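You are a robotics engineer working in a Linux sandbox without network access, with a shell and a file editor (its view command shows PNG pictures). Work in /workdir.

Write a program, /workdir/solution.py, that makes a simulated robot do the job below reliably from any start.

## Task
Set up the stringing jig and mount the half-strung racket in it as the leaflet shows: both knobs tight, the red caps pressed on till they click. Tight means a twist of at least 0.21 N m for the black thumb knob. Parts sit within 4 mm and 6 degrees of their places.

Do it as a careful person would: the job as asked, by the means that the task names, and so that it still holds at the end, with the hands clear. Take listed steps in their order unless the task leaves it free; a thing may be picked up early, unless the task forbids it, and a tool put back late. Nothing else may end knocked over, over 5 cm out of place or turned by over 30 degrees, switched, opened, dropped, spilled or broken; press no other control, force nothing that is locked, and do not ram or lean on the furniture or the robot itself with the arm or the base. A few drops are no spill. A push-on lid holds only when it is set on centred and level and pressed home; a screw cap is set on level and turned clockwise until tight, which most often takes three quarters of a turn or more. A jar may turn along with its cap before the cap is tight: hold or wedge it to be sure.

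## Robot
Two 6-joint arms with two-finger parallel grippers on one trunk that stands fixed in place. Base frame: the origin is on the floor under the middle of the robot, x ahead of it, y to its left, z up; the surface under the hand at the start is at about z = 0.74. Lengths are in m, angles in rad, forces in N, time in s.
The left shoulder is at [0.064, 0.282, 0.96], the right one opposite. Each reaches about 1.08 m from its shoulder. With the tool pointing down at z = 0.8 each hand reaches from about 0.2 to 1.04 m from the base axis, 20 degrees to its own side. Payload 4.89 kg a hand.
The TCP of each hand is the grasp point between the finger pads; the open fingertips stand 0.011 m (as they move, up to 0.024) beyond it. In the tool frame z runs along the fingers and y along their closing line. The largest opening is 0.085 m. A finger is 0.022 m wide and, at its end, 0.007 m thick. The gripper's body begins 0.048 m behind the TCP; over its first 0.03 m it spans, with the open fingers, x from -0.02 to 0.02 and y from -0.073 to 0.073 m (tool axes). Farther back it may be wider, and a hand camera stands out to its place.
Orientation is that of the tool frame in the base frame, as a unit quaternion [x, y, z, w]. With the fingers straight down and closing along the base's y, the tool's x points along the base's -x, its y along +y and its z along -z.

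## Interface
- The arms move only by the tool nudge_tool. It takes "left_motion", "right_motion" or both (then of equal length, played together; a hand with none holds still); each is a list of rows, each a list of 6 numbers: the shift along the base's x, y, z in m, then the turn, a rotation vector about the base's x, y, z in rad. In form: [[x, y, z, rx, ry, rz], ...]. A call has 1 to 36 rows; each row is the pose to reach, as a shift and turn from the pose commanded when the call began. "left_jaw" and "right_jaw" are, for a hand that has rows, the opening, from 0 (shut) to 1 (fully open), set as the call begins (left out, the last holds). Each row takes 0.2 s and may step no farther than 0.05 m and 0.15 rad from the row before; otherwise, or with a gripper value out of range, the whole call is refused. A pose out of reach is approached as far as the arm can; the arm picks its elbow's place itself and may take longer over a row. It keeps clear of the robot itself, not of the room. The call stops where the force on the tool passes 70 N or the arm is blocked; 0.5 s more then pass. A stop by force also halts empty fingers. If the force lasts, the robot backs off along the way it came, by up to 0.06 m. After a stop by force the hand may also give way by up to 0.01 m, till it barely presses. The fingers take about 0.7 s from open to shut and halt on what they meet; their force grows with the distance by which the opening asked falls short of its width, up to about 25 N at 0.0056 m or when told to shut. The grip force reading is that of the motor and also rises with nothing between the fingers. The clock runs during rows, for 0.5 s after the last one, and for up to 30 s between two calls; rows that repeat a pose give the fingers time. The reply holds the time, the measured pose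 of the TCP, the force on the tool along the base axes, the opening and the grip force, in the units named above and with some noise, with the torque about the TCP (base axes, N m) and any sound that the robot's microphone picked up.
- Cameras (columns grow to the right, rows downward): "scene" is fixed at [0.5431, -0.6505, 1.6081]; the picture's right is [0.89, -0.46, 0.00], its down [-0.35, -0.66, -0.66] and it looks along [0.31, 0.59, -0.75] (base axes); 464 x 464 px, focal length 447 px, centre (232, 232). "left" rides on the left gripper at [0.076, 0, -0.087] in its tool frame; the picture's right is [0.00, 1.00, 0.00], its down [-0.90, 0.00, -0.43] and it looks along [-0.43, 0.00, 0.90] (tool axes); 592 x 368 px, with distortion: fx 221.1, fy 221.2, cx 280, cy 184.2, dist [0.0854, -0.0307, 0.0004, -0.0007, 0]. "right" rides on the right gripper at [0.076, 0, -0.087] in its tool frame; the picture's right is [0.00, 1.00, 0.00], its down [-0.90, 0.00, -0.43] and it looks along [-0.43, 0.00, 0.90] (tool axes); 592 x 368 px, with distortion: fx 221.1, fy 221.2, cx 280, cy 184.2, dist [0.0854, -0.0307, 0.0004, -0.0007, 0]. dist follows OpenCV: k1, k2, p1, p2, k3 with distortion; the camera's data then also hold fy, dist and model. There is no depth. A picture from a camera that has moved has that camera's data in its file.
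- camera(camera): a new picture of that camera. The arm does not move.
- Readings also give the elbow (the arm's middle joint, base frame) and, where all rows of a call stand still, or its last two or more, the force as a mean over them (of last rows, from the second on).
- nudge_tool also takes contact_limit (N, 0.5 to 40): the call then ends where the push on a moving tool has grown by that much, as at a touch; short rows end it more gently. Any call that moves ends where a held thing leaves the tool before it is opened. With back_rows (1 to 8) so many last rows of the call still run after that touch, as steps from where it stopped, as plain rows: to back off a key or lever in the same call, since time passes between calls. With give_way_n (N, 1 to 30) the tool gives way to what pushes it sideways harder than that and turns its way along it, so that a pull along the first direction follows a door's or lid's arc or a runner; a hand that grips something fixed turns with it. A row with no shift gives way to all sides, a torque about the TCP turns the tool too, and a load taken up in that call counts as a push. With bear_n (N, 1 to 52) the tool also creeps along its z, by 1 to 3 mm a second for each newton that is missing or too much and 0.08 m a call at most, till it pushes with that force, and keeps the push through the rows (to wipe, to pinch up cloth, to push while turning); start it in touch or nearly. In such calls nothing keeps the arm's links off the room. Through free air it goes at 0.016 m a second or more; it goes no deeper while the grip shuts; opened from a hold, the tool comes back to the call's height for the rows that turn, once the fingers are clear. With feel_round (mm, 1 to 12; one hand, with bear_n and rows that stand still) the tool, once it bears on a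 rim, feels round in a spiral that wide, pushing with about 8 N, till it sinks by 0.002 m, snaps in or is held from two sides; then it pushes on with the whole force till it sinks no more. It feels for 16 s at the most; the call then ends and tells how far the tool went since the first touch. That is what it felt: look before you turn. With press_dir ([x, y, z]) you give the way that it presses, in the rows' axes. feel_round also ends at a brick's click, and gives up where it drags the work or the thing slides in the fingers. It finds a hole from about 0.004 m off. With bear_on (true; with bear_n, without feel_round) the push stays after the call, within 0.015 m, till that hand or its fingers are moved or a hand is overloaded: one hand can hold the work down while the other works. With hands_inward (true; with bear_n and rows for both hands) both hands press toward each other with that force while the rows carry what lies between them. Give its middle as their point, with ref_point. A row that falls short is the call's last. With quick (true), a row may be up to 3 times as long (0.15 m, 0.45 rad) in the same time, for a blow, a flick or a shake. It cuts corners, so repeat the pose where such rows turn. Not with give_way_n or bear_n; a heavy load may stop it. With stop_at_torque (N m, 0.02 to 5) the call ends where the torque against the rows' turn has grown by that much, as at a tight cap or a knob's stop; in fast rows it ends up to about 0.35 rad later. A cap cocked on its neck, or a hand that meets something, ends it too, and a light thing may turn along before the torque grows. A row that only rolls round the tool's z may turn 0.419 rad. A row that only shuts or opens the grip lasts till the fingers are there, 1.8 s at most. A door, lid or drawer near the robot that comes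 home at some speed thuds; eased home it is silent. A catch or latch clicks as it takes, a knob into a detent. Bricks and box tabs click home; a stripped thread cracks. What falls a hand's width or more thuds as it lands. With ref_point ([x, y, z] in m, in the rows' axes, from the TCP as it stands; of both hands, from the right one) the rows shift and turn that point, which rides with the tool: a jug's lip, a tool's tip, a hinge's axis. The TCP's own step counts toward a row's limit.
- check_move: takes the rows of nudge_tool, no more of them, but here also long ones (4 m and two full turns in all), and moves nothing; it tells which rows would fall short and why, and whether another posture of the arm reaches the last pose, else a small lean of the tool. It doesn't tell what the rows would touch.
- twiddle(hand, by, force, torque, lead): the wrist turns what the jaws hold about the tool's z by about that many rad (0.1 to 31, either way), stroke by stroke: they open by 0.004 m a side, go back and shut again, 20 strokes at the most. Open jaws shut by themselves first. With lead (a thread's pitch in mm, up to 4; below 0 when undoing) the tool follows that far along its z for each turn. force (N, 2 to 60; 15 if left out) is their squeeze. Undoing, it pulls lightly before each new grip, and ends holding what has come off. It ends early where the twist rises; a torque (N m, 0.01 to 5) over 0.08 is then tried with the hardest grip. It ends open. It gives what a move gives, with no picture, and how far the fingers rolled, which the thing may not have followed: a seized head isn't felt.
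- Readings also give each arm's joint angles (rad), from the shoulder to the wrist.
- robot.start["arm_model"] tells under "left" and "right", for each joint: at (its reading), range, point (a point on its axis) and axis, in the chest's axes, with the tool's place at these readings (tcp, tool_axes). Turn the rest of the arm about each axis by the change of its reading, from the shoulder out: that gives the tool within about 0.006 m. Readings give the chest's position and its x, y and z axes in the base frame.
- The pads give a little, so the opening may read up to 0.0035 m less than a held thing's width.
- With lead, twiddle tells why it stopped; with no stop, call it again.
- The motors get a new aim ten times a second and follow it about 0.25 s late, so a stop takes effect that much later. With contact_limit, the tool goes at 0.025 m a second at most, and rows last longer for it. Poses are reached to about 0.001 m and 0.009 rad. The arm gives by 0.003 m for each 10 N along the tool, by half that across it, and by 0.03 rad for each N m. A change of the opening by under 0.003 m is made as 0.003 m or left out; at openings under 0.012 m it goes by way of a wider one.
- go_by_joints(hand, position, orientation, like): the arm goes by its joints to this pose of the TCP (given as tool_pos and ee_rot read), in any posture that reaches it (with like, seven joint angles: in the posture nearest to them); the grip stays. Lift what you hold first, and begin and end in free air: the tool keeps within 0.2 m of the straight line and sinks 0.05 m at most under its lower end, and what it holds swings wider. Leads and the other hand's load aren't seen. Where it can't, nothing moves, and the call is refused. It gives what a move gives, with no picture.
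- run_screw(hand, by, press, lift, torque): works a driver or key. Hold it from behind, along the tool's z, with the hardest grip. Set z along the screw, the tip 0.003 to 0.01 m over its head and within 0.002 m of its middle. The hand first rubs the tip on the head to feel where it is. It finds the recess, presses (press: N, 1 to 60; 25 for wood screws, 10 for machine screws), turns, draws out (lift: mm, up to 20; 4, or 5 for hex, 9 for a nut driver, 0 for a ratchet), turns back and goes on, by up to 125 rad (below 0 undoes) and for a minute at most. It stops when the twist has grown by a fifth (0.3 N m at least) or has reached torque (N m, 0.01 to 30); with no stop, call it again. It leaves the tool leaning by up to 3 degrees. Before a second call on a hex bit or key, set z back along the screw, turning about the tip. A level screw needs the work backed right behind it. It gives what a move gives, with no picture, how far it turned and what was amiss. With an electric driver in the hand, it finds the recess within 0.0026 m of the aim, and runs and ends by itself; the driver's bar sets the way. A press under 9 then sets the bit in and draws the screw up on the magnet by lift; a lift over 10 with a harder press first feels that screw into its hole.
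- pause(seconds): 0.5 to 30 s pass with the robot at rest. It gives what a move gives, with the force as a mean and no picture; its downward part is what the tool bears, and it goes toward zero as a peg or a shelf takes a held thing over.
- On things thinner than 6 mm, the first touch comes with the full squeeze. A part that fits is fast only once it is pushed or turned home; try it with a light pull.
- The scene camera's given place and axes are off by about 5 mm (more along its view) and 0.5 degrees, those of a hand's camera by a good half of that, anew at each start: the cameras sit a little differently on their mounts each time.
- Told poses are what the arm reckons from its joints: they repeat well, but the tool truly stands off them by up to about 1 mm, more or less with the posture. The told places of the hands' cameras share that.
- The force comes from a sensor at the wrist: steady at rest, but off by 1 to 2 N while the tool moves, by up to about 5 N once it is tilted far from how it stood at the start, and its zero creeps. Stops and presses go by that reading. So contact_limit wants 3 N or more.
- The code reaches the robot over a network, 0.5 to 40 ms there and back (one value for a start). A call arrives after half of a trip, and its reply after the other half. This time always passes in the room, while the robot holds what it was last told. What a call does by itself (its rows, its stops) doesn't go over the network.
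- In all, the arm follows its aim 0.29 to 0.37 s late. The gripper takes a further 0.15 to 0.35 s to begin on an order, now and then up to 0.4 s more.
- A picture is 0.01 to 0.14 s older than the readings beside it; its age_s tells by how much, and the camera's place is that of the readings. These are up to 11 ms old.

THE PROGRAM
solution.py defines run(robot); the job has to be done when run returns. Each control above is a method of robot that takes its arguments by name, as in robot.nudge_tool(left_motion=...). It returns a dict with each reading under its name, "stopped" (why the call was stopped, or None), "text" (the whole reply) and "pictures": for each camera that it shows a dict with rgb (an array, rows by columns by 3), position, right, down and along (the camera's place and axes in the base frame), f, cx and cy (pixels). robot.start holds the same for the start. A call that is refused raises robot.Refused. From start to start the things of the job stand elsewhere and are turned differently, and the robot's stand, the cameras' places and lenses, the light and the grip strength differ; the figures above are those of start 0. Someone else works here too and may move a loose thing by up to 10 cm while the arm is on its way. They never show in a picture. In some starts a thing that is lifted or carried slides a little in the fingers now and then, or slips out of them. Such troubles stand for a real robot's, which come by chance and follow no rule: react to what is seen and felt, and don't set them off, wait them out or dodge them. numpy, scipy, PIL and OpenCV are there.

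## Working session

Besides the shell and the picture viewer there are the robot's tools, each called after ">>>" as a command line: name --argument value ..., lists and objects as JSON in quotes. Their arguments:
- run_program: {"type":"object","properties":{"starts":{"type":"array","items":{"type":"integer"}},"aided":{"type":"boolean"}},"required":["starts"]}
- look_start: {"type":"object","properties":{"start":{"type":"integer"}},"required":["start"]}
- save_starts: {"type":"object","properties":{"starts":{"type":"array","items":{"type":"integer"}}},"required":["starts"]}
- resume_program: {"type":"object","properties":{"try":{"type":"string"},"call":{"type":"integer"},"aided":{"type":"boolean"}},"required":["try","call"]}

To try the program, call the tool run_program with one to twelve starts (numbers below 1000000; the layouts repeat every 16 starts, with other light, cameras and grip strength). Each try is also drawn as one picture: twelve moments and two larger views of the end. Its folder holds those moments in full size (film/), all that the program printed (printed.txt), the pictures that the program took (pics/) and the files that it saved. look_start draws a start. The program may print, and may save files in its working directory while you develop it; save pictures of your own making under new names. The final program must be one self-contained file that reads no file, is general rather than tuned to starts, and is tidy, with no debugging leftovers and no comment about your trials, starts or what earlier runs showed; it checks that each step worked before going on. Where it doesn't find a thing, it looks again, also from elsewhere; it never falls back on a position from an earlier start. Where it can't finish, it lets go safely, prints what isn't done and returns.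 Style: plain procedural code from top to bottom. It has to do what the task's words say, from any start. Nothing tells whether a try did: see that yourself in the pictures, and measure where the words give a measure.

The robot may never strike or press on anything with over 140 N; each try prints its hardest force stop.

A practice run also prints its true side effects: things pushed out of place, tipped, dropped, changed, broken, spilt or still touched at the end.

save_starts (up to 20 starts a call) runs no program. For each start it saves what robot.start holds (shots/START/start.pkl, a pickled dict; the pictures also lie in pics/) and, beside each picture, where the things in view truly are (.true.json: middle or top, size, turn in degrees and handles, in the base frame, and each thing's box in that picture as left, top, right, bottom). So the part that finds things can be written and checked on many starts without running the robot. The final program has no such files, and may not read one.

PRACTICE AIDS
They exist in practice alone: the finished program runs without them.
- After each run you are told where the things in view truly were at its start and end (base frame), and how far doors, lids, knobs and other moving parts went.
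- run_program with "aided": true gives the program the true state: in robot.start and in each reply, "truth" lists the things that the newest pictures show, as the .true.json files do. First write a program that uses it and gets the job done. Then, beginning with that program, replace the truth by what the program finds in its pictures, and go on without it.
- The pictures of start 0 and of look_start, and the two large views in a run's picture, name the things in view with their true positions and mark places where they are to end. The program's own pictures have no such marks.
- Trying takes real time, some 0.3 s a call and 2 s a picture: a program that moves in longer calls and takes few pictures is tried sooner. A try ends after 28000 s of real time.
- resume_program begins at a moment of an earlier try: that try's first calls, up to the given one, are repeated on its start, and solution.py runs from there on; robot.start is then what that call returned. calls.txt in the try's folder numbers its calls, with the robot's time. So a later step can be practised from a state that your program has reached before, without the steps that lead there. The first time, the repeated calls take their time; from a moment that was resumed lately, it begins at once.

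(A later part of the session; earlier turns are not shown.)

```bash
cd /workdir && cat src/c_find.py
```

```text
# ---------------------------------------------------------------- finding things

FREE_PLAY = (0.01, 0.01, 0.006, 15, 15, 15)
FLAT_PLAY = (0.01, 0.01, 0, 0, 0, 10)
RACKET_PLAY = (0.001, 0.01, 0.01, 2, 0.1, 0.3)
SURE = 0.28
AWL_TIP = TABLE + BOARD + 0.004
ROOM = dict(front=0.0, wall=9.0)
PLATE_TINT = (-0.01, 0.075)


def facing(shots, point, most=4):
    """The nearest pictures that show this point."""
    shots = [shot for shot in shots if shows(shot, point)]
    return sorted(shots, key=lambda shot: np.linalg.norm(shot["pos"] - point))[:most]


def resting(kind, spot, rot, floor=TABLE):
    """A thing turned like this, with its middle over the spot, on the floor."""
    thing = make_thing(kind, (0, 0, 0), rot)
    thing["pos"] = np.array([*(spot[:2] - middle_of(thing)[:2]), floor - lowest(thing)])
    return thing


def find_jig(shots):
    guesses = [make_thing("jig", (0.85, 0.05, TABLE), yaw(angle)) for angle in range(-12, 13, 2)]
    guess = scan(guesses, shift_grid(0.13, 0.25, 0.006), shots, [], 5)[0]
    jig = fit(guess, shots, [], FLAT_PLAY, reaches=(8, 6, 4, 3, 2))
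    return jig if likeness(jig, shots, []) > 0.2 else None


def calibrate(jig, shots):
    """Learn from several views of the jig how one hand's camera sits; gives the jig as that hand sees it."""
    mount, jig = MOUNT[shots[0]["hand"]], dict(jig)
    stiffness = np.diag(np.array([0.01, 0.01, 0.03] + [0.004] * 3 + [0.008] * 3) ** -2)
    for reach in (10, 8, 6, 5, 4, 3, 2, 2, 1.5, 1.5):
        rows = []
        for shot in shots:
            eye, axes = viewpoint(shot)
            points, pull, offset, clear, length = match_edges(jig, shot, [], reach)
            rows.append(np.column_stack([pull[:, :2], np.cross(points - jig["pos"], pull)[:, 2], -pull @ axes,
                                         -np.cross(points - eye, pull) @ axes, offset, clear ** 2 * length]))
        rows = np.vstack(rows)
        step = robust_step(rows[:, :9], rows[:, 9], rows[:, 10], stiffness, np.r_[0, 0, 0, mount], reach / 3)
        jig["pos"], jig["rot"] = jig["pos"] + [*step[:2], 0], turn(UP * step[2]) @ jig["rot"]
        mount += step[3:]
    plate = to_base(jig, shift_grid(0.08, 0.13, 0.01, [PLATE]))
    tints = np.vstack([sample(tint_map(shot)[0], project(shot, plate))[in_view(shot, plate)] for shot in shots])
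    CAST[shots[0]["hand"]] += np.median(tints, axis=0) - PLATE_TINT
    return jig


def find_slabs(kind, colour, height, shots):
    """Large patches of one colour, as blocks of this height on the table."""
    patch = top_view(shots, [colour_map(shot, colour) for shot in shots], TABLE + min(height, 0.02))[0] > 0.45
    patch = ndimage.binary_fill_holes(patch & on_table(GRID, 0.004))
    labels, count = ndimage.label(ndimage.binary_opening(patch, np.ones((12, 12))))
    slabs = []
    for cells in (GRID[labels == k + 1] for k in range(count)):
        middle, size, angle = cv2.minAreaRect(cells.astype(np.float32))
        if len(cells) > 500 and max(size) < 0.36:
            x, y = np.array(size) / 2 + 0.002
            shape = make_shape([block(colour, (-x, x), (-y, y), (0, height))], 0.005)
            slabs.append(make_thing(kind, (*middle, TABLE), yaw(angle), shape))
    return slabs


def find_table_ends(shots, jig):
    """Where the table gives way to warmer colours: the floor at its front, and a wall at its left."""
    warmth, count = top_view(shots, [tint_map(shot)[0] @ [1, -1] for shot in shots], TABLE)
    bare = (warmth < 0.1) & (count > 0.3)
    xs, ys = GRID[:, 0, 0], GRID[0, :, 1]
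    ROOM["front"] = xs[np.argmax(bare.sum(1) > 0.5 * (count > 0.3).sum(1) + 5)]
    beyond = (ys > jig["pos"][1] + 0.3) & (bare.sum(0) < 0.15 * (count > 0.3).sum(0) + 3)
    ROOM["wall"] = ys[beyond][0] if beyond.any() else ys[-1]


def on_table(spots, margin):
    return (spots[..., 0] > ROOM["front"] + margin) & (spots[..., 1] < ROOM["wall"] - margin)


def find_leaflet(shots, jig):
    guesses = [make_thing("leaflet", jig["pos"] + [0.23, 0, 0], yaw(angle) @ pitch(27)) for angle in range(-8, 9)]
    leaflet = scan(guesses, shift_grid(0.07, 0.16, 0.004), shots, [jig], 3)[0]
    strips = [block("any", (-0.004, 0.04), (-0.225, 0.225), (z, z + 0.03)) for z in np.arange(0, 0.29, 0.03)]
    return dict(leaflet, shape=make_shape(strips, 1))


def find_racket(shots, known):
    orange = top_view(shots, [colour_map(shot, "orange") for shot in shots], TABLE + 0.02)[0] > 0.5
    labels, count = ndimage.label(orange)
    if not count:
        return None
    cells = GRID[labels == np.bincount(labels[orange]).argmax()]
    along = np.linalg.eigh(np.cov(cells.T, bias=True))[1][:, 1]
    heading = np.degrees(np.arctan2(along[1], along[0]))
    rots = [yaw(heading + flip + angle) @ pitch(91) for flip in (0, 180) for angle in np.arange(-5, 5.1, 0.5)]
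    guesses = [make_thing("racket", np.r_[cells.mean(0), TABLE + 0.013] + 0.43 * rot[:, 2], rot) for rot in rots]
    guess = scan(guesses, shift_grid(0.048, 0.008, 0.003) @ yaw(heading).T, shots, known, 3)[0]
    racket = fit(guess, shots, known, RACKET_PLAY, guess["rot"], (5, 4, 3, 2, 2))
    return racket if likeness(racket, shots, known) > 0.25 else None


def vacant(spots, known):
    """Which spots on the table are not taken by a known thing."""
    free = on_table(spots, 0.008)
    for thing in known:
        if thing["kind"] not in ("board", "jig"):
            points = to_own(thing, np.column_stack([spots, np.full(len(spots), TABLE + 0.015)]))
            free &= distances(thing["shape"], points) > (0.02 if thing["kind"] in ("leaflet", "cloth") else 0)
    return free


def hiding(known):
    return [thing for thing in known if thing["kind"] != "board"]


def seeds(kind, shots, known):
    """Spots where the colour of this kind gathers and nothing known explains it, the likeliest first."""
    colour = PARTS[kind][1]
    layers = [colour_map(shot, colour) for shot in shots]
    if colour in GREYS:
        layers = [layer * cv2.blur(edge_maps(shot).max(0), (5, 5)) * 2 for layer, shot in zip(layers, shots)]
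    best = np.zeros(GRID.shape[:2])
    for height in (0.016, 0.008 + 0.7 * SHAPES[kind]["high"][:, 2].max()):
        view = top_view(shots, layers, TABLE + height, hiding(known))[0]
        best = np.maximum(best, ndimage.gaussian_filter(view, 2.5) - 0.5 * ndimage.gaussian_filter(view, 8))
    peaks = (best == ndimage.maximum_filter(best, 7)) & (best > 0.06)
    spots = GRID[peaks][np.argsort(-best[peaks])]
    return spots[vacant(spots, known)]


def upright_postures(kind):
    return [yaw(spin) for spin in (range(0, 180, 12) if kind == "clamp" else [0])]


def odd_postures(kind):
    """Tipped over an edge, lying, or on its head."""
    if kind == "clamp":
        return ([rot @ yaw(way) @ pitch(16) @ yaw(-way) for rot in upright_postures(kind) for way in range(0, 360, 60)]
                + [yaw(way) @ pitch(97) @ yaw(spin) for way in range(0, 360, 12) for spin in (0, 90)])
    return ([yaw(way) @ pitch(tip) for tip in (12, 22) for way in range(0, 360, 45)]
            + [yaw(way) @ pitch(90) for way in range(0, 360, 12)] + [pitch(180)])


def stand_of(awl):
    return make_thing("awl stand", (*awl["pos"][:2], TABLE + BOARD))


def squared(thing):
    """The thing standing or lying flat on what is under it, if it nearly does so already."""
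    kind, bottom = thing["kind"], lowest(thing)
    tips = np.array([0, 180] if kind == "clamp" else [0, 87 if kind == "shaft rest" else 90, 180])
    tip = tips[abs(tips - lean(thing)).argmin()]
    floors = TABLE + np.array([0, BOARD, PLATE])
    floor, slack = (AWL_TIP, 0.012) if kind == "awl" and not tip else (floors[abs(floors - bottom).argmin()], 0.006)
    if abs(lean(thing) - tip) > 12 or abs(floor - bottom) > slack:
        return None
    rot = turn(unit(np.cross(thing["rot"][:, 2], UP) + 1e-9) * np.radians(lean(thing) - tip)) @ thing["rot"]
    return dict(thing, **resting(kind, middle_of(thing), rot, floor), square=True)


def hiding_for(thing, known):
    """What may hide this thing: the known things, and round an upright awl its own stand."""
    if thing["kind"] != "awl" or lean(thing) > 12:
        return hiding(known)
    return [other for other in hiding(known) if other["kind"] != "awl stand"] + [stand_of(thing)]


def scored(thing, shots, known):
    """The thing with its likeness as its score, less for a posture that is unlikely."""
    odds = (0.7 if lean(thing) > 135 else 1) * ramp(lowest(thing), TABLE - 0.012, TABLE - 0.002)
    if not thing["square"]:
        points = to_base(thing, thing["shape"]["points"])
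        propped = any(distances(other["shape"], to_own(other, points)).min() < 0.006 for other in known)
        odds *= 0.92 if propped else 0.75
    return dict(thing, score=odds * likeness(thing, shots, hiding_for(thing, known)))


def settle(thing, shots, known):
    """Fit a loose part freely, then set it square on what is under it if the pictures bear that out as well."""
    thing = scored(dict(fit(thing, shots, hiding_for(thing, known), FREE_PLAY), square=False), shots, known)
    square = squared(thing)
    if square is None:
        return thing
    share = 0.7 if thing["kind"] == "awl" else 0.85 if angle_between(square["rot"][:, 2], thing["rot"][:, 2]) < 4 else 1
    square = scored(fit(square, shots, hiding_for(square, known), FLAT_PLAY), shots, known)
    return square if square["score"] > share * thing["score"] else thing


def score_of(thing):
    return thing["score"]


def beyond_doubt(thing):
    return thing["score"] > PARTS[thing["kind"]][2]


def overlaps(thing, known):
    inner = to_base(thing, (thing["shape"]["low"] + thing["shape"]["high"]) / 2)
    inner = np.vstack([inner, middle_of(thing)])
    return any(distances(other["shape"], to_own(other, inner)).min() < 0 for other in hiding(known))


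def search(kind, spots, rots, tries, shots, known):
    """The best fitting parts of this kind round the spots, in one of these postures, each tried on two floors."""
    guesses = [resting(kind, spot, rot, AWL_TIP if kind == "awl" and rot[2, 2] > 0.5 else floor_at(spot, known))
               for spot in spots for rot in rots]
    solid, found = [thing for thing in hiding(known) if thing["kind"] != "jig"], []
    for guess in scan(guesses, shift_grid(0.024, 0.024, 0.003, (0, BOARD)), shots, solid, 2)[:3 * tries]:
        middle, views = middle_of(guess), facing(shots, middle_of(guess))
        twin = any(np.linalg.norm(middle - middle_of(thing)) < 0.012 and beyond_doubt(thing) for thing in found)
        if views and not twin and len(found) < tries:
            found.append(settle(guess, views, known))
            if not beyond_doubt(found[-1]) and found[-1]["score"] > 0.15:
                sight = middle - np.mean([shot["pos"] for shot in views], axis=0)
                step = BOARD * (1 if lowest(guess) < TABLE + BOARD / 2 else -1) * sight / sight[2]
                found[-1] = max(found[-1], settle(dict(guess, pos=guess["pos"] + step), views, known), key=score_of)
    return [thing for thing in found if thing["score"] > SURE and on_table(middle_of(thing), 0)]


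def floor_at(spot, known):
    """The height of the jig's plate if the spot is on it, else that of the table."""
    jig = next(thing for thing in known if thing["kind"] == "jig")
    return TABLE + PLATE * (distances(jig["shape"], to_own(jig, np.array([[*spot, TABLE + PLATE / 2]])))[0] < 0)


def best_apart(things, wanted, known):
    chosen = []
    for thing in sorted(things, key=score_of, reverse=True):
        if sum(other["kind"] == thing["kind"] for other in chosen) < wanted[thing["kind"]]:
            if not overlaps(thing, known + chosen):
                chosen.append(thing)
    return chosen


def find_parts(wanted, shots, known):
    """So many parts of each kind as are wanted, apart from the known things; fewer if there are none."""
    candidates, good = [], []
    for odd in (False, True):
        for kind, count in wanted.items():
            def short():
                return count - sum(thing["kind"] == kind for thing in good)

            spots = seeds(kind, shots, known + good) if short() else []
            if odd:
                doubtful = [middle_of(thing)[:2] for thing in best_apart(candidates, wanted, known)
                            if thing["kind"] == kind and not beyond_doubt(thing)]
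                batches = [([spot], rots, tries, facing(shots, np.r_[spot, TABLE + 0.025]))
                           for spot in doubtful + list(spots[:short() + 4])
                           for rots, tries in ((upright_postures(kind), 1), (odd_postures(kind), 3))]
            else:
                spots = spots[:80 if PARTS[kind][1] in GREYS else count + 3]
                batches = [(spots, upright_postures(kind), count + 3, shots)]
            for batch in batches:
                if short() and len(batch[0]):
                    candidates += search(kind, *batch, known + good)
                    good = [thing for thing in best_apart(candidates, wanted, known) if beyond_doubt(thing)]
    return best_apart(candidates, wanted, known)
```

```bash
cd /workdir && cat src/d_plan.py
```

```text
# ---------------------------------------------------------------- planning grips

HANDS = ("left", "right")
DOWN = np.diag([-1.0, 1.0, -1.0])
SHOULDER = {"left": np.array([0.06, 0.42, 0.96]), "right": np.array([0.06, -0.42, 0.96])}
OUTWARD = {"left": 1, "right": -1}
REACH = 0.806
ROLL_LIMIT = 2.95
TRAVEL = TABLE + 0.128
GAP = 0.004
MARGINS = (0.0015, 0.003, 0.005, 0.008, 0.012)
CROWDING = (np.inf, 2.0, 0.9, 0.3, 0.1, 0.0)
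REGRIP_COST = 1.2
CELL = 0.001
MAP_CORNER = np.array([0.3, -0.75])
MAP_SIZE = (1000, 1600)

# For each kind: the width gripped, and three heights above its foot: where the fingertips pass its axis in
# a deep and in a shallow grip from above, and where the middle of the pads lies in a grip from the side.
GRIPS = {"end post": (0.04, 0.039, 0.046, 0.048), "side post": (0.028, 0.028, 0.04, 0.042),
         "shaft rest": (0.03, 0.042, 0.048, 0.05), "clamp": (0.014, 0.033, 0.042, 0.044),
         "disc": (0.042, 0.002, 0.0045, 0.012), "knob": (0.032, 0.009, 0.014, 0.017),
         "cap": (0.03, 0.0065, 0.011, 0.0145), "awl": (0.015, 0.06, 0.07, 0.075),
         "spool": (0.048, 0.008, 0.015, 0.015), "racket": (0.0075, -0.22, -0.24, -0.22)}


def wrist(hand, pos, fingers):
    """The arm for a tool at pos that points along fingers: its two wrist joints, the forearm's end and its axis."""
    joint = pos - 0.242 * fingers
    x, y = (joint[..., k] - SHOULDER[hand][k] for k in (0, 1))
    heading = np.arctan2(y, x) + OUTWARD[hand] * np.arcsin(np.minimum(1, 0.134 / np.hypot(x, y)))
    across = np.stack([-np.sin(heading), np.cos(heading), 0 * heading], -1)
    axis = unit(np.cross(fingers, across))
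    return joint, joint - 0.1 * axis, joint - 0.1 * axis + 0.134 * OUTWARD[hand] * across, axis


def roll_of(hand, pos, rot):
    axis = wrist(hand, pos, rot[..., 2])[3]
    return np.arctan2((axis * rot[..., 1]).sum(-1), -(axis * rot[..., 0]).sum(-1))


def with_roll(hand, pos, fingers, roll):
    axis = wrist(hand, pos, fingers)[3]
    x = np.sin(roll) * np.cross(axis, fingers) - np.cos(roll) * axis
    return np.column_stack([x, np.cross(fingers, x), fingers])


def stretch(hand, pos, rot):
    """How far the arm is stretched at these poses; 9 where the wrist or the wall forbids a pose."""
    joint, inner, forearm, _ = wrist(hand, pos, rot[..., 2])
    sideways = abs((unit(forearm - inner) * rot[..., 2]).sum(-1))
    allowed = ((abs(roll_of(hand, pos, rot)) < ROLL_LIMIT) & (sideways < 0.85)
               & (np.maximum(forearm, joint + 0.02)[..., 1] < ROOM["wall"] - 0.055))
    return np.where(allowed, np.linalg.norm(forearm - SHOULDER[hand], axis=-1), 9)


def skin(solids, gap):
    """Points all over the surface of these solids."""
    points = []
    for is_round, _, low, high in solids:
        if is_round:
            points += [ring(UP * z, high[0], gap)[0] for z in np.arange(low[2], high[2] + gap, 2 * gap)]
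        else:
            ticks = [np.linspace(a, b, int(np.ceil((b - a) / gap)) + 1) for a, b in zip(low, high)]
            cloud = np.stack(np.meshgrid(*ticks), -1).reshape(-1, 3)
            points.append(cloud[((cloud == low) | (cloud == high)).any(1)])
    return np.vstack(points)


BODY_SKIN = skin(HAND_BODY, 0.008)
BALL = unit(np.vstack([ring(UP * z, 1, 0.3)[0] for z in (0, -0.5, -1.2, -4)]))


@functools.cache
def finger_skin(width):
    """Points on the fingers, opened to pass a thing of this width and shut on it."""
    fingers = finger_solids(min(width + 2 * GAP, WIDEST))
    return np.vstack([skin(fingers[:4] + finger_solids(width)[:2], 0.004), skin(fingers[4:], 0.007)])


def arm_skin(hand, pos, rot):
    """Points on the hand's body, the wrist and the lower end of the forearm."""
    joint, inner, forearm, _ = wrist(hand, pos, rot[:, 2])
    half = (SHOULDER[hand] - forearm) / 2
    to_elbow = unit(half + UP * np.sqrt(max(0.408 ** 2 - half @ half, 0)))
    return np.vstack([BODY_SKIN @ rot.T + pos] + [point + 0.062 * BALL for point in (joint, inner, (inner + forearm) / 2)]
                     + [forearm + along * to_elbow + 0.055 * BALL for along in (0, 0.07, 0.14, 0.21)])


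def way_out(rot):
    """The steepest way up on which the pads slide along the thing between them."""
    return unit(UP - rot[2, 1] * rot[:, 1])


def height_maps(things):
    """The height of the table and of these things, once for each of the MARGINS kept round them."""
    flat, tall = np.full(MAP_SIZE, TABLE, np.float32), np.zeros(MAP_SIZE, np.float32)
    flat[:max(0, int((ROOM["front"] - 0.015 - MAP_CORNER[0]) / CELL))] = TABLE - 0.05
    solids = [(to_base(thing, corners), thing["kind"]) for thing in things for corners in thing["shape"]["corners"]]
    for corners, kind in sorted(solids, key=lambda solid: solid[0][:, 2].max()):
        top = corners[:, 2].max()
        cells = np.round((corners[:, :2] - MAP_CORNER) / CELL).astype(np.int32)[:, ::-1]
        is_flat = kind in ("board", "jig") and top < TABLE + PLATE + 0.002
        cv2.fillConvexPoly(flat if is_flat else tall, cv2.convexHull(cells.copy()), float(top))
    tall[:, int((min(ROOM["wall"], 0.84) - 0.005 - MAP_CORNER[1]) / CELL):] = 2
    flat = cv2.dilate(flat, np.ones((5, 5))) + 0.0008
    discs = [cv2.getStructuringElement(cv2.MORPH_ELLIPSE, (2 * round(margin / CELL) + 1,) * 2) for margin in MARGINS]
    return np.array([np.maximum(flat, cv2.dilate(tall, disc) + margin) for disc, margin in zip(discs, MARGINS)])


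def crowding(maps, points):
    """The cost of how close these points come to anything, all the way straight up."""
    x, y = np.clip((points[:, :2] - MAP_CORNER) / CELL + 0.5, 0, np.array(MAP_SIZE) - 1).astype(int).T
    return CROWDING[(maps[:, x, y] <= points[:, 2]).all(1).sum()]


@functools.cache
def grips_for(kind):
    """Ways to hold this kind, with the tool's poses in the part's own frame: by grip, then by turn about its axis."""
    width, deep, shallow, middle = GRIPS[kind]
    if kind == "racket":
        options = [(width, height, side * tilt, [90 - 90 * side], 0.1 * (height == shallow) + ((tilt - 90) / 35) ** 2)
                   for height in (deep, shallow) for side in (1, -1) for tilt in (90, 80, 100, 70, 110)]
    else:
        faces = [(width, [90, 270]), (0.03, [0, 180])] if kind == "clamp" else [(width, range(0, 360, 10))]
        forms = [(height, tilt, extra) for height, extra in ((deep, 0), (shallow, 0.6))
                 for tilt in (0, 8, 15, 22, 30, 38, 45, -8, -15, -22, -30, -38, -45)]
        forms += [(middle, side * tilt, 0) for tilt in (55, 62, 70, 80, 90, 105, 120) for side in (1, -1)]
        options = [(width, height, tilt, spins, extra + (min(abs(tilt), 60) / 40) ** 2 + 0.1 * (tilt < 0))
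                   for width, spins in faces for height, tilt, extra in forms]
    grips = []
    for width, height, tilt, spins, cost in options:
        if abs(tilt) > 45:
            room = max(width / 2, 0.011 * (kind == "racket")) - 0.002 - 0.011 * abs(np.cos(np.radians(tilt)))
            crossing = (0, 0, fingertip(width) - min(0.0052, room / abs(np.sin(np.radians(tilt)))))
        else:
            crossing = (0.005 * np.clip(tilt / 15, -1, 1), 0, fingertip(width))
            height = max(height, min(height, deep) + 0.005 * np.sin(np.radians(abs(tilt))))
        rots = np.array([yaw(spin) @ pitch(-tilt) @ DOWN for spin in spins])
        grips.append(dict(width=width, height=height, tilt=tilt, cost=cost, rots=rots, places=UP * height - rots @ crossing))
    return {key: np.array([grip[key] for grip in grips]) for key in grips[0]}


def tool_for(thing, grip, way):
    grips = grips_for(thing["kind"])
    return to_base(thing, grips["places"][grip, way]), thing["rot"] @ grips["rots"][grip, way]


def efforts_at(thing):
    """By hand, grip and turn: the cost of reaching the thing, if nothing were in the way."""
    grips = grips_for(thing["kind"])
    pos, rot = tool_for(thing, slice(None), slice(None))
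    slant = np.degrees(np.arccos(np.clip(-rot[..., 2, 2], -1, 1)))
    common = grips["cost"][:, None] / 2 + 0.3 * (slant / 45) ** 2 + 5 * rot[..., 2, 1] ** 2
    for failed in thing.get("failed", []):
        common += 1.5 * ((rot * failed).sum((2, 3)) > 2.85)
    common[(slant > 82) | (abs(rot[..., 2, 1]) > 0.45)] = np.inf
    if thing.get("screwed"):
        common[grips["tilt"] != 0] = np.inf
    efforts = []
    for hand in HANDS:
        span = np.maximum(stretch(hand, pos, rot), stretch(hand, pos + UP * max(0, TRAVEL - lowest(thing)), rot) - 0.004)
        efforts.append(np.where(span > REACH, np.inf, common + 0.1 * abs(roll_of(hand, pos, rot)) + 0.3 * ramp(span, 0.77, REACH)))
    return np.array(efforts)


def way_cost(thing, hand, grip, way, maps):
    """The cost of what stands round the thing for a hand that comes down to it this way."""
    pos, rot = tool_for(thing, grip, way)
    fingers = finger_skin(grips_for(thing["kind"])["width"][grip]) @ rot.T + pos
    stations = (0, 0.015, 0.03) if abs(rot[2, 1]) > 0.04 else (0,)
    cost = crowding(maps, np.vstack([fingers + along * way_out(rot) for along in stations]))
    return cost if cost == np.inf else max(cost, crowding(maps, arm_skin(hand, pos, rot)))


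def best_way(thing, side, grip, efforts, maps):
    """The cost and the turn of the best way to the thing for this hand and grip."""
    best = np.inf, 0
    for way in np.argsort(efforts[side, grip]):
        if efforts[side, grip, way] < best[0]:
            best = min(best, (efforts[side, grip, way] + way_cost(thing, HANDS[side], grip, way, maps), way))
    return best


def parking_spots(thing, maps, lying, jig):
    """Places on the bare table or a board where the thing could stand or lie for a while, well clear of all else."""
    rots = ([yaw(way) @ pitch(90) for way in range(0, 360, 60)] if lying
            else [yaw(spin) for spin in ((0, 90) if thing["kind"] == "clamp" else (0,))])
    radius = thing["shape"]["radius"] if lying else thing["shape"]["high"][:, :2].max()
    heights, square = maps[0], np.ones((2 * round((radius + 0.01) / CELL) + 1,) * 2)
    level = (cv2.dilate(heights, square) - cv2.erode(heights, square) < 0.001) & (heights < TABLE + BOARD + 0.002)
    cells = np.argwhere(level[::6, ::6]) * 6
    floors = np.where(heights[tuple(cells.T)] > TABLE + BOARD / 2, TABLE + BOARD, TABLE)
    spots = np.column_stack([cells * CELL + MAP_CORNER, floors])
    across, along, _ = to_own(jig, spots).T
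    spots = spots[on_table(spots, 0.08 if lying else 0.045) & (across < 0.14) & (along > -0.55)
                  & ((abs(across) > 0.07) | (along > 0))]
    chosen = []
    while len(spots):
        chosen.append(spots[0])
        spots = spots[np.linalg.norm(spots - spots[0], axis=1) > (0.09 if lying else 0.045)]
    return [resting(thing["kind"], spot, rot, spot[2]) for spot in chosen for rot in rots]


def cheapest_route(costs, tolls):
    """costs holds, by place and hold, what it takes to get there. The first place is the start, the second the
    goal; at the others the hold may be changed, for a toll. Gives the total and the (place, hold) pairs passed."""
    ahead, stages = costs[1], []
    for _ in range(2):
        onward = costs + ahead
        by_way_of = costs + (onward.min(1) + tolls)[:, None]
        stages.insert(0, (by_way_of.min(0) < ahead, by_way_of.argmin(0), onward.argmin(1)))
        ahead = np.minimum(ahead, by_way_of.min(0))
    route = [(0, (costs[0] + ahead).argmin())]
    for pays, spot, new_hold in stages:
        hold = route[-1][1]
        if pays[hold]:
            route += [(spot[hold], hold), (spot[hold], new_hold[spot[hold]])]
    return (costs[0] + ahead).min(), route + [(1, route[-1][1])]


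def plan_by(places, maps):
    """The first carry on the best route from the first of these places to the second."""
    efforts = [efforts_at(place) for place in places]
    costs = np.array([effort.min(2).ravel() for effort in efforts])
    tolls = np.array([np.inf] * 2 + [REGRIP_COST + 0.5 * np.linalg.norm(spot["pos"] - places[0]["pos"]) for spot in places[2:]])
    ways, count = {}, efforts[0].shape[1]
    while True:
        total, route = cheapest_route(costs, tolls)
        unchecked = [stop for stop in route if stop not in ways]
        if total == np.inf:
            return dict(cost=total)
        if not unchecked:
            side, grip = divmod(route[0][1], count)
            return dict(cost=total, hand=HANDS[side], grip=grip, thing=places[0], start=ways[route[0]],
                        goal=places[route[1][0]], end=ways[route[1]])
        for place, hold in unchecked:
            costs[place, hold], ways[place, hold] = best_way(places[place], *divmod(hold, count), efforts[place], maps)


def cost_of(plan):
    return plan["cost"]


def plan_move(thing, goal, things):
    """The first carry on the thing's way to the goal: straight there, or to a place where it is gripped anew."""
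    maps = height_maps([other for other in things if other is not thing])
    plan = plan_by([thing, goal], maps)
    if plan["cost"] > REGRIP_COST + 0.6 and thing["kind"] != "racket":
        postures = [False] * (thing["kind"] != "awl") + [True] * int(lean(thing) > 45 and thing["kind"] != "clamp")
        plan = plan_by([thing, goal] + [spot for lying in postures for spot in parking_spots(thing, maps, lying, things[0])],
                       maps)
    return plan


def plan_aside(blocker, thing, things):
    """A carry that takes the blocker well away from the thing."""
    maps = height_maps([other for other in things if other is not blocker])
    spots = [spot for spot in parking_spots(blocker, maps, blocker["kind"] == "awl" or 45 < lean(blocker) < 135, things[0])
             if np.linalg.norm(middle_of(spot) - middle_of(thing)) > 0.16]
    spots.sort(key=lambda spot: np.linalg.norm(spot["pos"] - blocker["pos"]) + spot["pos"][0])
    return min([plan_by([blocker, spot], maps) for spot in spots[:24]], key=cost_of, default=dict(cost=np.inf))


def plan_step(loose, seat, things):
    """The next carry that gets one of the loose parts nearer to the seat, or clears the way to one of them."""
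    best = min((plan_move(thing, seat, things) for thing in loose), key=cost_of)
    for thing in loose if best["cost"] > 2.4 else []:
        def gap(other):
            return distances(thing["shape"], to_own(thing, middle_of(other)[None]))[0]

        near = sorted((other for other in things if other["kind"] in PARTS and "seat" not in other
                       and other is not thing and gap(other) < 0.13), key=gap)[:4]
        for blockers in [[other] for other in near] + [near[:count] for count in range(2, len(near) + 1)]:
            if len(blockers) == 1 or best["cost"] > 9:
                rest = [other for other in things if not any(other is blocker for blocker in blockers)]
                onward = plan_move(thing, seat, rest)["cost"] + len(blockers)
                for blocker in blockers if onward < best["cost"] else []:
                    aside = plan_aside(blocker, thing, things)
                    best = min(best, dict(aside, cost=aside["cost"] + onward), key=cost_of)
    return best
```

```bash
cd /workdir && cat src/e_move.py && cat src/z_dev.py && cat off.py && cat lg.sh && cat ed.py
```

```text
# ---------------------------------------------------------------- moving and looking

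HOME = {"left": np.array([0.42, 0.36, 1.06]), "right": np.array([0.42, -0.36, 1.06])}
ROBOT = dict(controls=None, reply=None, clicks=0)
# What each hand holds, as a thing in the frame of its tool.
HELD = {"left": None, "right": None}
# Everything known on the table.
THINGS = []


def call(control, **arguments):
    """Use a control of the robot and count the clicks heard meanwhile. Gives why it stopped, if it did."""
    try:
        ROBOT["reply"] = getattr(ROBOT["controls"], control)(**arguments)
    except ROBOT["controls"].Refused:
        return "refused"
    heard = "".join(line for line in ROBOT["reply"]["text"].splitlines() if line.startswith("heard"))
    ROBOT["clicks"] += "snap" in heard or "click" in heard
    return ROBOT["reply"]["stopped"]


def tool(hand):
    reply = ROBOT["reply"]
    return np.array(reply[hand + "_tool_pos"]), Rotation.from_quat(reply[hand + "_ee_rot"]).as_matrix()


def height(hand):
    return tool(hand)[0][2]


def opening(hand):
    return ROBOT["reply"][hand + "_width"]


def all_but(*left_out):
    return [thing for thing in THINGS if not any(thing is other for other in left_out)]


def forget(*things):
    THINGS[:] = all_but(*things)


def of_kind(kind):
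    return [thing for thing in THINGS if thing["kind"] == kind]


def carried(hand, pos, rot):
    """Where the held thing is when the tool is at this pose."""
    return dict(HELD[hand], pos=pos + rot @ HELD[hand]["pos"], rot=rot @ HELD[hand]["rot"])


def note_held(hand, thing):
    pos, rot = tool(hand)
    HELD[hand] = dict(thing, pos=(thing["pos"] - pos) @ rot, rot=rot.T @ thing["rot"])


def rotation_vector(rot):
    return Rotation.from_matrix(rot).as_rotvec()


def jaw(hand, width):
    return {hand + "_jaw": float(np.clip(width / WIDEST, 0, 1))}


def follow(hand, poses, step=0.046, rest=2, **options):
    """Take the tool through these poses and let it settle. Tells whether it got there without a stop."""
    path = [tool(hand)]
    for pos, rot in poses:
        shift, swing = pos - path[-1][0], rotation_vector(rot @ path[-1][1].T)
        count = int(max(np.linalg.norm(shift) / step, np.linalg.norm(swing) / 0.135)) + 1
        path += [(pos - k / count * shift, turn(-k / count * swing) @ rot) for k in range(count)][::-1]
    path = path[1:]
    while path:
        pos, rot = tool(hand)
        swings = [rotation_vector(r @ rot.T) for _, r in path[:33]]
        count = next((k for k, swing in enumerate(swings) if np.linalg.norm(swing) > 2), len(swings))
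        rows = [np.r_[p - pos, swing] for (p, _), swing in zip(path[:count], swings)]
        if not rows or np.linalg.norm(rows[0][:3]) > 0.06:
            return False
        if np.linalg.norm(rows[0][:3]) > 0.048 or np.linalg.norm(rows[0][3:]) > 0.145:
            rows.insert(0, rows[0] / 2)
        path = path[count:]
        options[hand + "_motion"] = np.array(rows + rows[-1:] * (0 if path else rest)).tolist()
        if call("nudge_tool", **options):
            return False
    return np.linalg.norm(tool(hand)[0] - poses[-1][0]) < 0.005


def stand_still(hand, rows, **options):
    return call("nudge_tool", **{hand + "_motion": [[0.0] * 6] * rows}, **options)


def lower(hand, level, limit, step=0.004):
    """Go straight down to this level, or till the tool bears on something with this force."""
    pos, rot = tool(hand)
    return follow(hand, [(np.r_[pos[:2], level], rot)], step, 1, contact_limit=limit)


def raised(hand, pos, rot):
    """The pose straight above this one at which the hand and its load pass over everything."""
    bottom = min((pos + 0.03 * rot[:, 2])[2] - 0.04 * np.linalg.norm(rot[2, :2]), (BODY_SKIN @ rot.T + pos)[:, 2].min())
    if HELD[hand]:
        bottom = min(bottom, lowest(carried(hand, pos, rot)))
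    return pos + UP * max(0, TRAVEL - bottom), rot


def rise(hand):
    pos, rot = tool(hand)
    if raised(hand, pos, rot)[0][2] < pos[2] + 0.003:
        return True
    first = pos + 0.03 * (UP if HELD[hand] else way_out(rot))
    return follow(hand, [(first, rot), raised(hand, first, rot)], 0.02, 1)


def travel(hand, pos, rot, **options):
    """Go straight up, then across to the pose above this one. The other hand makes room first."""
    if np.linalg.norm(pos - HOME[hand]) > 0.01:
        go_home(HANDS[hand == "left"])
    if not rise(hand) and not (HELD[hand] is None and rise(hand)):
        return False
    start, start_rot = tool(hand)
    end = raised(hand, pos, rot)[0]
    rolls = roll_of(hand, start, start_rot), roll_of(hand, end, rot)
    swing = np.hypot(rolls[1] - rolls[0], np.radians(angle_between(start_rot[:, 2], rot[:, 2])) * 1.5)
    count = int(max(np.linalg.norm(end - start) / (0.035 if HELD[hand] else 0.044), swing / 0.115)) + 1
    poses = []
    for share in np.arange(1, count + 1) / count:
        point, fingers = start + share * (end - start), unit(start_rot[:, 2] + share * (rot - start_rot)[:, 2])
        poses.append(raised(hand, point, with_roll(hand, point, fingers, np.interp(share, (0, 1), rolls))))
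    return follow(hand, poses, **options)


def go_home(hand):
    if np.linalg.norm(tool(hand)[0] - HOME[hand]) > 0.01:
        travel(hand, HOME[hand], DOWN)


def snap(hand):
    return make_shot(hand, ROBOT["controls"].camera(camera=hand)["pictures"][hand], *tool(hand), opening(hand))


def look(hand, point, spin, distance=0.18):
    """A picture of the point, with the camera turned by spin (degrees) about it. The tool leans as little as it must."""
    maps, points = height_maps(THINGS), np.vstack([finger_skin(WIDEST), BODY_SKIN])
    rots = np.array([yaw(way) @ pitch(tip) @ yaw(spin + extra - way) @ DOWN for extra in (0, 40, -40)
                     for tip in range(0, 50, 6) for way in range(0, 360, 20)])
    places = point - distance * rots[:, :, 2]
    places[:, 2] = np.maximum(places[:, 2], TRAVEL + 0.045)
    spans = stretch(hand, places, rots)
    for k in np.argsort(np.arange(len(rots)) // 18 + spans):
        if spans[k] < REACH - 0.004 and crowding(maps, points @ rots[k].T + places[k]) == 0:
            return [snap(hand)] if travel(hand, places[k], rots[k], **jaw(hand, WIDEST)) else []
    return []


def look_round(hand, centre, views):
    return [shot for x, y, spin in views for shot in look(hand, np.r_[centre[:2] + [x, y], TABLE], spin)]


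def nearer_hand(point):
    return min(HANDS, key=lambda hand: np.linalg.norm(point - SHOULDER[hand]))


# ================= development harness
import pickle, time, base64, zlib
np.set_printoptions(precision=4, suppress=True, linewidth=170)
import builtins
SAID = []
def print(*a):
    line = ' '.join(str(x) for x in a)
    with open('log.txt', 'a') as f:
        f.write(line + '\n')
    if '!!' in line or line.startswith(('Not done', 'Done', 'Felt')): SAID.append(line[:50].strip())
_run = run
def run(robot):
    try:
        _run(robot)
    finally:
        builtins.print('; '.join(SAID)[-500:], '%.0fs' % (time.time() - DEV['t0']))
DEV = dict(calls=0, pics=0, truth=None, t0=time.time())
_call, _snap, _pick, _place, _hunt, _do_step, _check_load, _check_jig, _survey = call, snap, pick, place, hunt, do_step, check_load, check_jig, survey
NAMES={'cap':'red','spool':'purple','awl':'yellow','side post':'blue side','shaft rest':'green','clamp':'brass','disc':'white','knob':'black','end post':'silver','racket':'half','jig':'stringing'}
def vs(t):
    c=[x for x in DEV['truth'] or [] if x['name'].startswith(NAMES.get(t['kind'],'?'))]
    if not c: return ''
    x=min(c,key=lambda x:np.linalg.norm(x['centre']-middle_of(t)))
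    d=(middle_of(t)-x['centre'])*1000
    return 'err %s tilt %.1f/%s'%(d.round(1),lean(t),x['tilt']) if np.linalg.norm(d)<45 else 'no truth near'
def call(control, **a):
    DEV['calls'] += 1
    t0 = time.time()
    stop = _call(control, **a)
    r = ROBOT['reply']
    if stop == 'refused': print('!! REFUSED', control, a)
    DEV['wait'] = DEV.get('wait', 0) + time.time() - t0
    h = a.get('hand') or ('left' if 'left_motion' in a else 'right')
    opts = {k: (round(v, 3) if isinstance(v, float) else v) for k, v in a.items() if not k.endswith('motion') and k not in ('hand', 'press_dir')}
    print('  #%d t%.0f %s %s n%d %s -> %s w%.4f F%s T%s %s' % (DEV['calls'], r['time'], control[:5], h[0], len(a.get(h + '_motion', [])), opts or '', np.array(r[h + '_tool_pos']), r[h + '_width'],
          np.array(r[h + '_force']).round(1), np.array(r[h + '_torque']).round(2), (r['stopped'] or '').split(';')[0].replace('the force on the tool changed by as much as was asked','TOUCH')))
    extra = [l for l in r['text'].splitlines() if not l.startswith(('left_', 'right_', 'time', 'chest', 'truth')) and 'joints allow' not in l and l != r['stopped']]
    if extra: print('     |', ' / '.join(extra)[:600])
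    return stop
_follow = follow
def follow(hand, poses, *a, **k):
    ok = _follow(hand, poses, *a, **k)
    if ok: print('       miss', ((tool(hand)[0] - poses[-1][0]) * 1000).round(1), np.degrees(rotation_vector(tool(hand)[1] @ poses[-1][1].T)).round(2))
    return ok
def snap(hand):
    DEV['calls'] += 1
    t0 = time.time()
    r = ROBOT['controls'].camera(camera=hand)
    DEV['cam'] = DEV.get('cam', 0) + time.time() - t0
    DEV['truth'] = r.get('truth')
    args = (hand, r['pictures'][hand], *tool(hand), opening(hand))
    with open('s%04d.pkl' % DEV['calls'], 'wb') as f:
        pickle.dump(dict(args=args, truth=DEV['truth'], state=state()), f)
    print('  #%d snap %s' % (DEV['calls'], hand))
    return dict(make_shot(*args), name=DEV['calls'])
def slim(t):
    return t and {k: v for k, v in t.items() if k != 'shape' or v is not SHAPES.get(t['kind'])}
def state():
    return dict(things=[slim(t) for t in THINGS], held={h: slim(t) for h, t in HELD.items()}, mount=MOUNT, cast=CAST, room=ROOM, calls=DEV['calls'])
def restore(s):
    fat = lambda t: t and dict(t, shape=t.get('shape') or SHAPES[t['kind']])
    THINGS[:] = [fat(t) for t in s['things']]
    HELD.update({h: fat(t) for h, t in s['held'].items()})
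    MOUNT.update(s['mount']); CAST.update(s['cast']); ROOM.update(s['room']); DEV['calls'] = s['calls']
def pick(plan):
    t = plan['thing']; DEV['kind'] = t['kind']
    print('PICK %s at %s lean %.0f by %s tilt %d cost %.1f to %s' % (t['kind'], middle_of(t), lean(t), plan['hand'], grips_for(t['kind'])['tilt'][plan['grip']], plan['cost'], plan['goal'].get('seat') or plan['goal']['pos']))
    ok = _pick(plan)
    print(' picked' if ok else ' !! NOT PICKED ' + t['kind'] + '   ' * 20, 'score %.2f' % t.get('score', -1), vs(t))
    return ok
def place(plan):
    _place(plan)
    t = THINGS[-1]
    print(' placed' if any(t is plan['goal'] for t in THINGS) else ' !! NOT PLACED %s' % plan['goal']['kind'], vs(plan['goal']))
_sink, _sighting = sink, sighting
def sink(hand, kind, level):
    ok = _sink(hand, kind, level)
    print('   left to go %.1f' % (1000 * (height(hand) - level)), '' if ok else '!! NOT SUNK ' + kind)
    return ok
def sighting(thing, shots, known):
    e, v = edge_likeness(thing, shots, hiding_for(thing, known))
    if v > 0.3 and (e < 0.5 or 'seat' in thing or thing['kind'] == DEV.get('kind')): print('   shown %s %.2f views %.1f lean %.1f' % (thing['kind'], e, v, lean(thing)), vs(thing))
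    return _sighting(thing, shots, known)
def hunt(point=None):
    print('!! HUNT', *missing(), '   ' * 20, point)
    _hunt(point)
    print('   after hunt', missing())
def check_load(hand, shot):
    before = carried(hand, *tool(hand))
    t = _check_load(hand, shot)
    print('   load moved %s mm %s deg like %.2f' % (((t['pos'] - before['pos']) @ tool(hand)[1] * 1000).round(1), np.degrees(rotation_vector(t['rot'] @ before['rot'].T) @ tool(hand)[1]).round(1), edge_likeness(t, [shot], [])[0]), vs(t))
    return t
def check_jig(shot, load, play):
    jig = of_kind('jig')[0]; was = jig['pos']
    _check_jig(shot, load, play)
    print('   jig moved %s mm at %s yaw %.2f' % (((jig['pos'] - was) * 1000).round(1)[:2], jig['pos'], np.degrees(jig['rot'][1, 0])))
def survey():
    if RESUME:
        restore(pickle.loads(zlib.decompress(base64.b64decode(RESUME))))
        call('pause', seconds=0.5)
        return True
    ok = _survey()
    print('SURVEY', ROOM, 'missing', missing(), ' '.join('%s%.0f' % (t['kind'][:4], 100 * t.get('score', 0)) for t in THINGS), '%.0fs' % (time.time() - DEV['t0']))
    with open('cp00.pkl', 'wb') as f:
        pickle.dump(state(), f)
    if missing(): print('!! missing', missing())
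    return ok
def do_step(step):
    k = STEPS.index(step)
    if k >= UNTIL:
        return False
    if is_done(step):
        return True
    with open('cp%02d.pkl' % k, 'wb') as f:
        pickle.dump(state(), f)
    print('STEP %d %s after call %d, %.0fs (moves %.0f, cam %.0f)' % (k, step, DEV['calls'], time.time() - DEV['t0'], DEV.get('wait', 0), DEV.get('cam', 0)))
    ok = _do_step(step)
    with open('cp%02d.pkl' % (k + 1), 'wb') as f:
        pickle.dump(state(), f)
    if not ok: print('!! STEP FAILED', step)
    return ok
import os;os.environ['OPENBLAS_NUM_THREADS']='1'
import pickle,sys,time,glob
exec(''.join(open('src/%s.py'%n).read() for n in('a_model','b_vision','c_find','d_plan','e_move','f_job')))
np.set_printoptions(precision=4,suppress=True,linewidth=170)
NAMES={'cap':'red','spool':'purple','awl':'yellow','side post':'blue side','shaft rest':'green','clamp':'brass','disc':'white','knob':'black','end post':'silver','racket':'half','jig':'stringing'}
def restore(s):
    fat = lambda t: t and dict(t, shape=t.get('shape') or SHAPES[t['kind']])
    THINGS[:] = [fat(t) for t in s['things']]
    HELD.update({h: fat(t) for h, t in s['held'].items()})
    MOUNT.update(s['mount']); CAST.update(s['cast']); ROOM.update(s['room'])
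def rd(run,n): 
    return glob.glob('runs/%s_start%s'%tuple(run.split(':')))[0]
def shot(run,n,state=True):
    d=pickle.load(open(rd(run,n)+'/s%04d.pkl'%n,'rb'))
    if state: restore(d['state'])
    s=make_shot(*d['args']);s.update(truth=d['truth'],name=n,tool=d['args'][2:4],width=d['args'][4],state=d['state'])
    return s
def snaps(run): return [int(f[-8:-4]) for f in sorted(glob.glob(rd(run,0)+'/s????.pkl'))]
def draw(s,things,sc=2,gamma=0.8):
    im=cv2.resize(np.clip(255*(s['image'][:,:,::-1]/255)**gamma*np.where(s['free'],1,0.8)[...,None],0,255).astype(np.uint8),None,fx=sc,fy=sc,interpolation=cv2.INTER_CUBIC)
    for t in things:
        P,_=outline(t,viewpoint(s)[0]);P=P[unhidden(s,P,[o for o in things if o is not t])]
        for u,v in project(s,P): cv2.circle(im,(int((u+.5)*sc),int((v+.5)*sc)),1 if sc>3 else 0,(0,255,0),-1)
    return im
def crop(s,point,things=(),half=40,sc=5,gamma=0.7):
    im=draw(s,things,sc,gamma);u,v=(project(s,np.array(point,float))*sc).astype(int);h=half*sc
    im=cv2.copyMakeBorder(im,h,h,h,h,0);u=np.clip(u,0,im.shape[1]-2*h);v=np.clip(v,0,im.shape[0]-2*h)
    im=im[v:v+2*h,u:u+2*h].copy();cv2.putText(im,str(s['name']),(3,14),0,0.5,(255,255,0));return im
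def tile(ims,cols,out='v/a.png'):
    h=max(i.shape[0] for i in ims);w=max(i.shape[1] for i in ims)
    M=np.zeros((h*((len(ims)+cols-1)//cols),w*cols,3),np.uint8)
    for k,i in enumerate(ims):M[k//cols*h:k//cols*h+i.shape[0],k%cols*w:k%cols*w+i.shape[1]]=i
    cv2.imwrite(out,M)
def true(s,kind,near):
    c=[x for x in s['truth'] or [] if x['name'].startswith(NAMES[kind])]
    x=min(c,key=lambda x:np.linalg.norm(x['centre']-np.array(near))) if c else None
    return x if x and np.linalg.norm(x['centre']-np.array(near))<0.03 else None
def loadof(s):
    h=s['hand'];p,R=s['tool'];return carried(h,p,R)
#!/bin/bash
# lg.sh run:start from to  -> compact log between steps
d=$(ls -d runs/${1%%:*}_start${1##*:})
awk -v a="$2" -v b="$3" '/^STEP /{on=($2>=a&&$2<=b)} on' $d/log.txt | grep -v "^       miss" | sed -e 's/nudge //' -e "s/'contact_limit'/lim/" -e "s/'\(left\|right\)_jaw'/jaw/" -e 's/stopped in row [0-9]* ([a-z]* hand)//' -e 's/  */ /g' -e 's/0\.\([0-9]\{3,4\}\)/.\1/g' -e 's/ T\[[^]]*\]//' | cut -c1-${4:-170}
def sub(f,a,b):
    f='src/'+f+'.py';s=open(f).read();assert s.count(a)==1,(f,a,s.count(a));open(f,'w').write(s.replace(a,b))
def between(f,a,b,new):
    f='src/'+f+'.py';s=open(f).read();i=s.index(a);j=s.index(b,i+1) if b else len(s);open(f,'w').write(s[:i]+new+s[j:])
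```

```bash
cd /workdir && for s in 32 33 37 38 39; do echo "== $s"; grep -E "^STEP|!!|^PICK" runs/012_start$s/log.txt | awk '/^STEP/{step=$2} /!!/{print step": "$0}' | sed 's/  */ /g' | cut -c1-130; done
```

```text
== 32
0: !! HUNT clamp [ 0.6494 -0.2215 0.777 ]
0: !! NOT PICKED end post score 0.71 err [ 0.7 -0.4 0.8] tilt 0.0/0
11: !! HUNT disc [0.9717 0.5219 0.754 ]
11: !! NOT PICKED disc score 0.59 no truth near
== 33
17: !! HUNT cap [0.8599 0.5341 0.8939]
17: !! NOT PLACED cap 
== 37
17: !! NOT PICKED cap score 0.73 
== 38
10: !! HUNT disc [0.9681 0.5116 0.754 ]
10: !! NOT PICKED disc score 0.54 err [16.1 37.6 0. ] tilt 0.0/0
12: !! HUNT knob [0.818 0.3171 0.9007]
12: !! NOT PLACED knob no truth near
12: !! HUNT knob [0.6695 0.1615 0.8642]
12: !! NOT PLACED knob no truth near
12: !! HUNT knob [0.6647 0.1724 0.7514]
12: !! NOT PICKED knob score 0.30 err [-0.3 3.4 -2.6] tilt 30.2/42
13: !! HUNT knob [0.8452 0.403 0.9108]
13: !! NOT PLACED knob no truth near
14: !! HUNT cap [0.6268 0.1915 0.8476]
14: !! NOT PLACED cap 
16: !! HUNT cap [0.854 0.3494 0.7918]
16: !! NOT PLACED cap 
== 39
12: !! HUNT knob [ 0.8399 -0.0611 0.8614]
12: !! NOT PLACED knob no truth near
12: !! HUNT knob [1.0212 0.4621 0.7553]
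12: !! NOT PICKED knob score 0.49 no truth near
12: !! HUNT knob [1.1076 0.4555 0.7553]
12: !! HUNT knob [1.1074 0.4557 0.7553]
12: !! HUNT knob [1.1073 0.4555 0.7553]
12: !! HUNT knob [1.1075 0.4558 0.7553]
12: !! HUNT knob [1.1074 0.4557 0.7553]
12: !! STEP FAILED ('knob', 0.0, -0.111, 0.0925)
```

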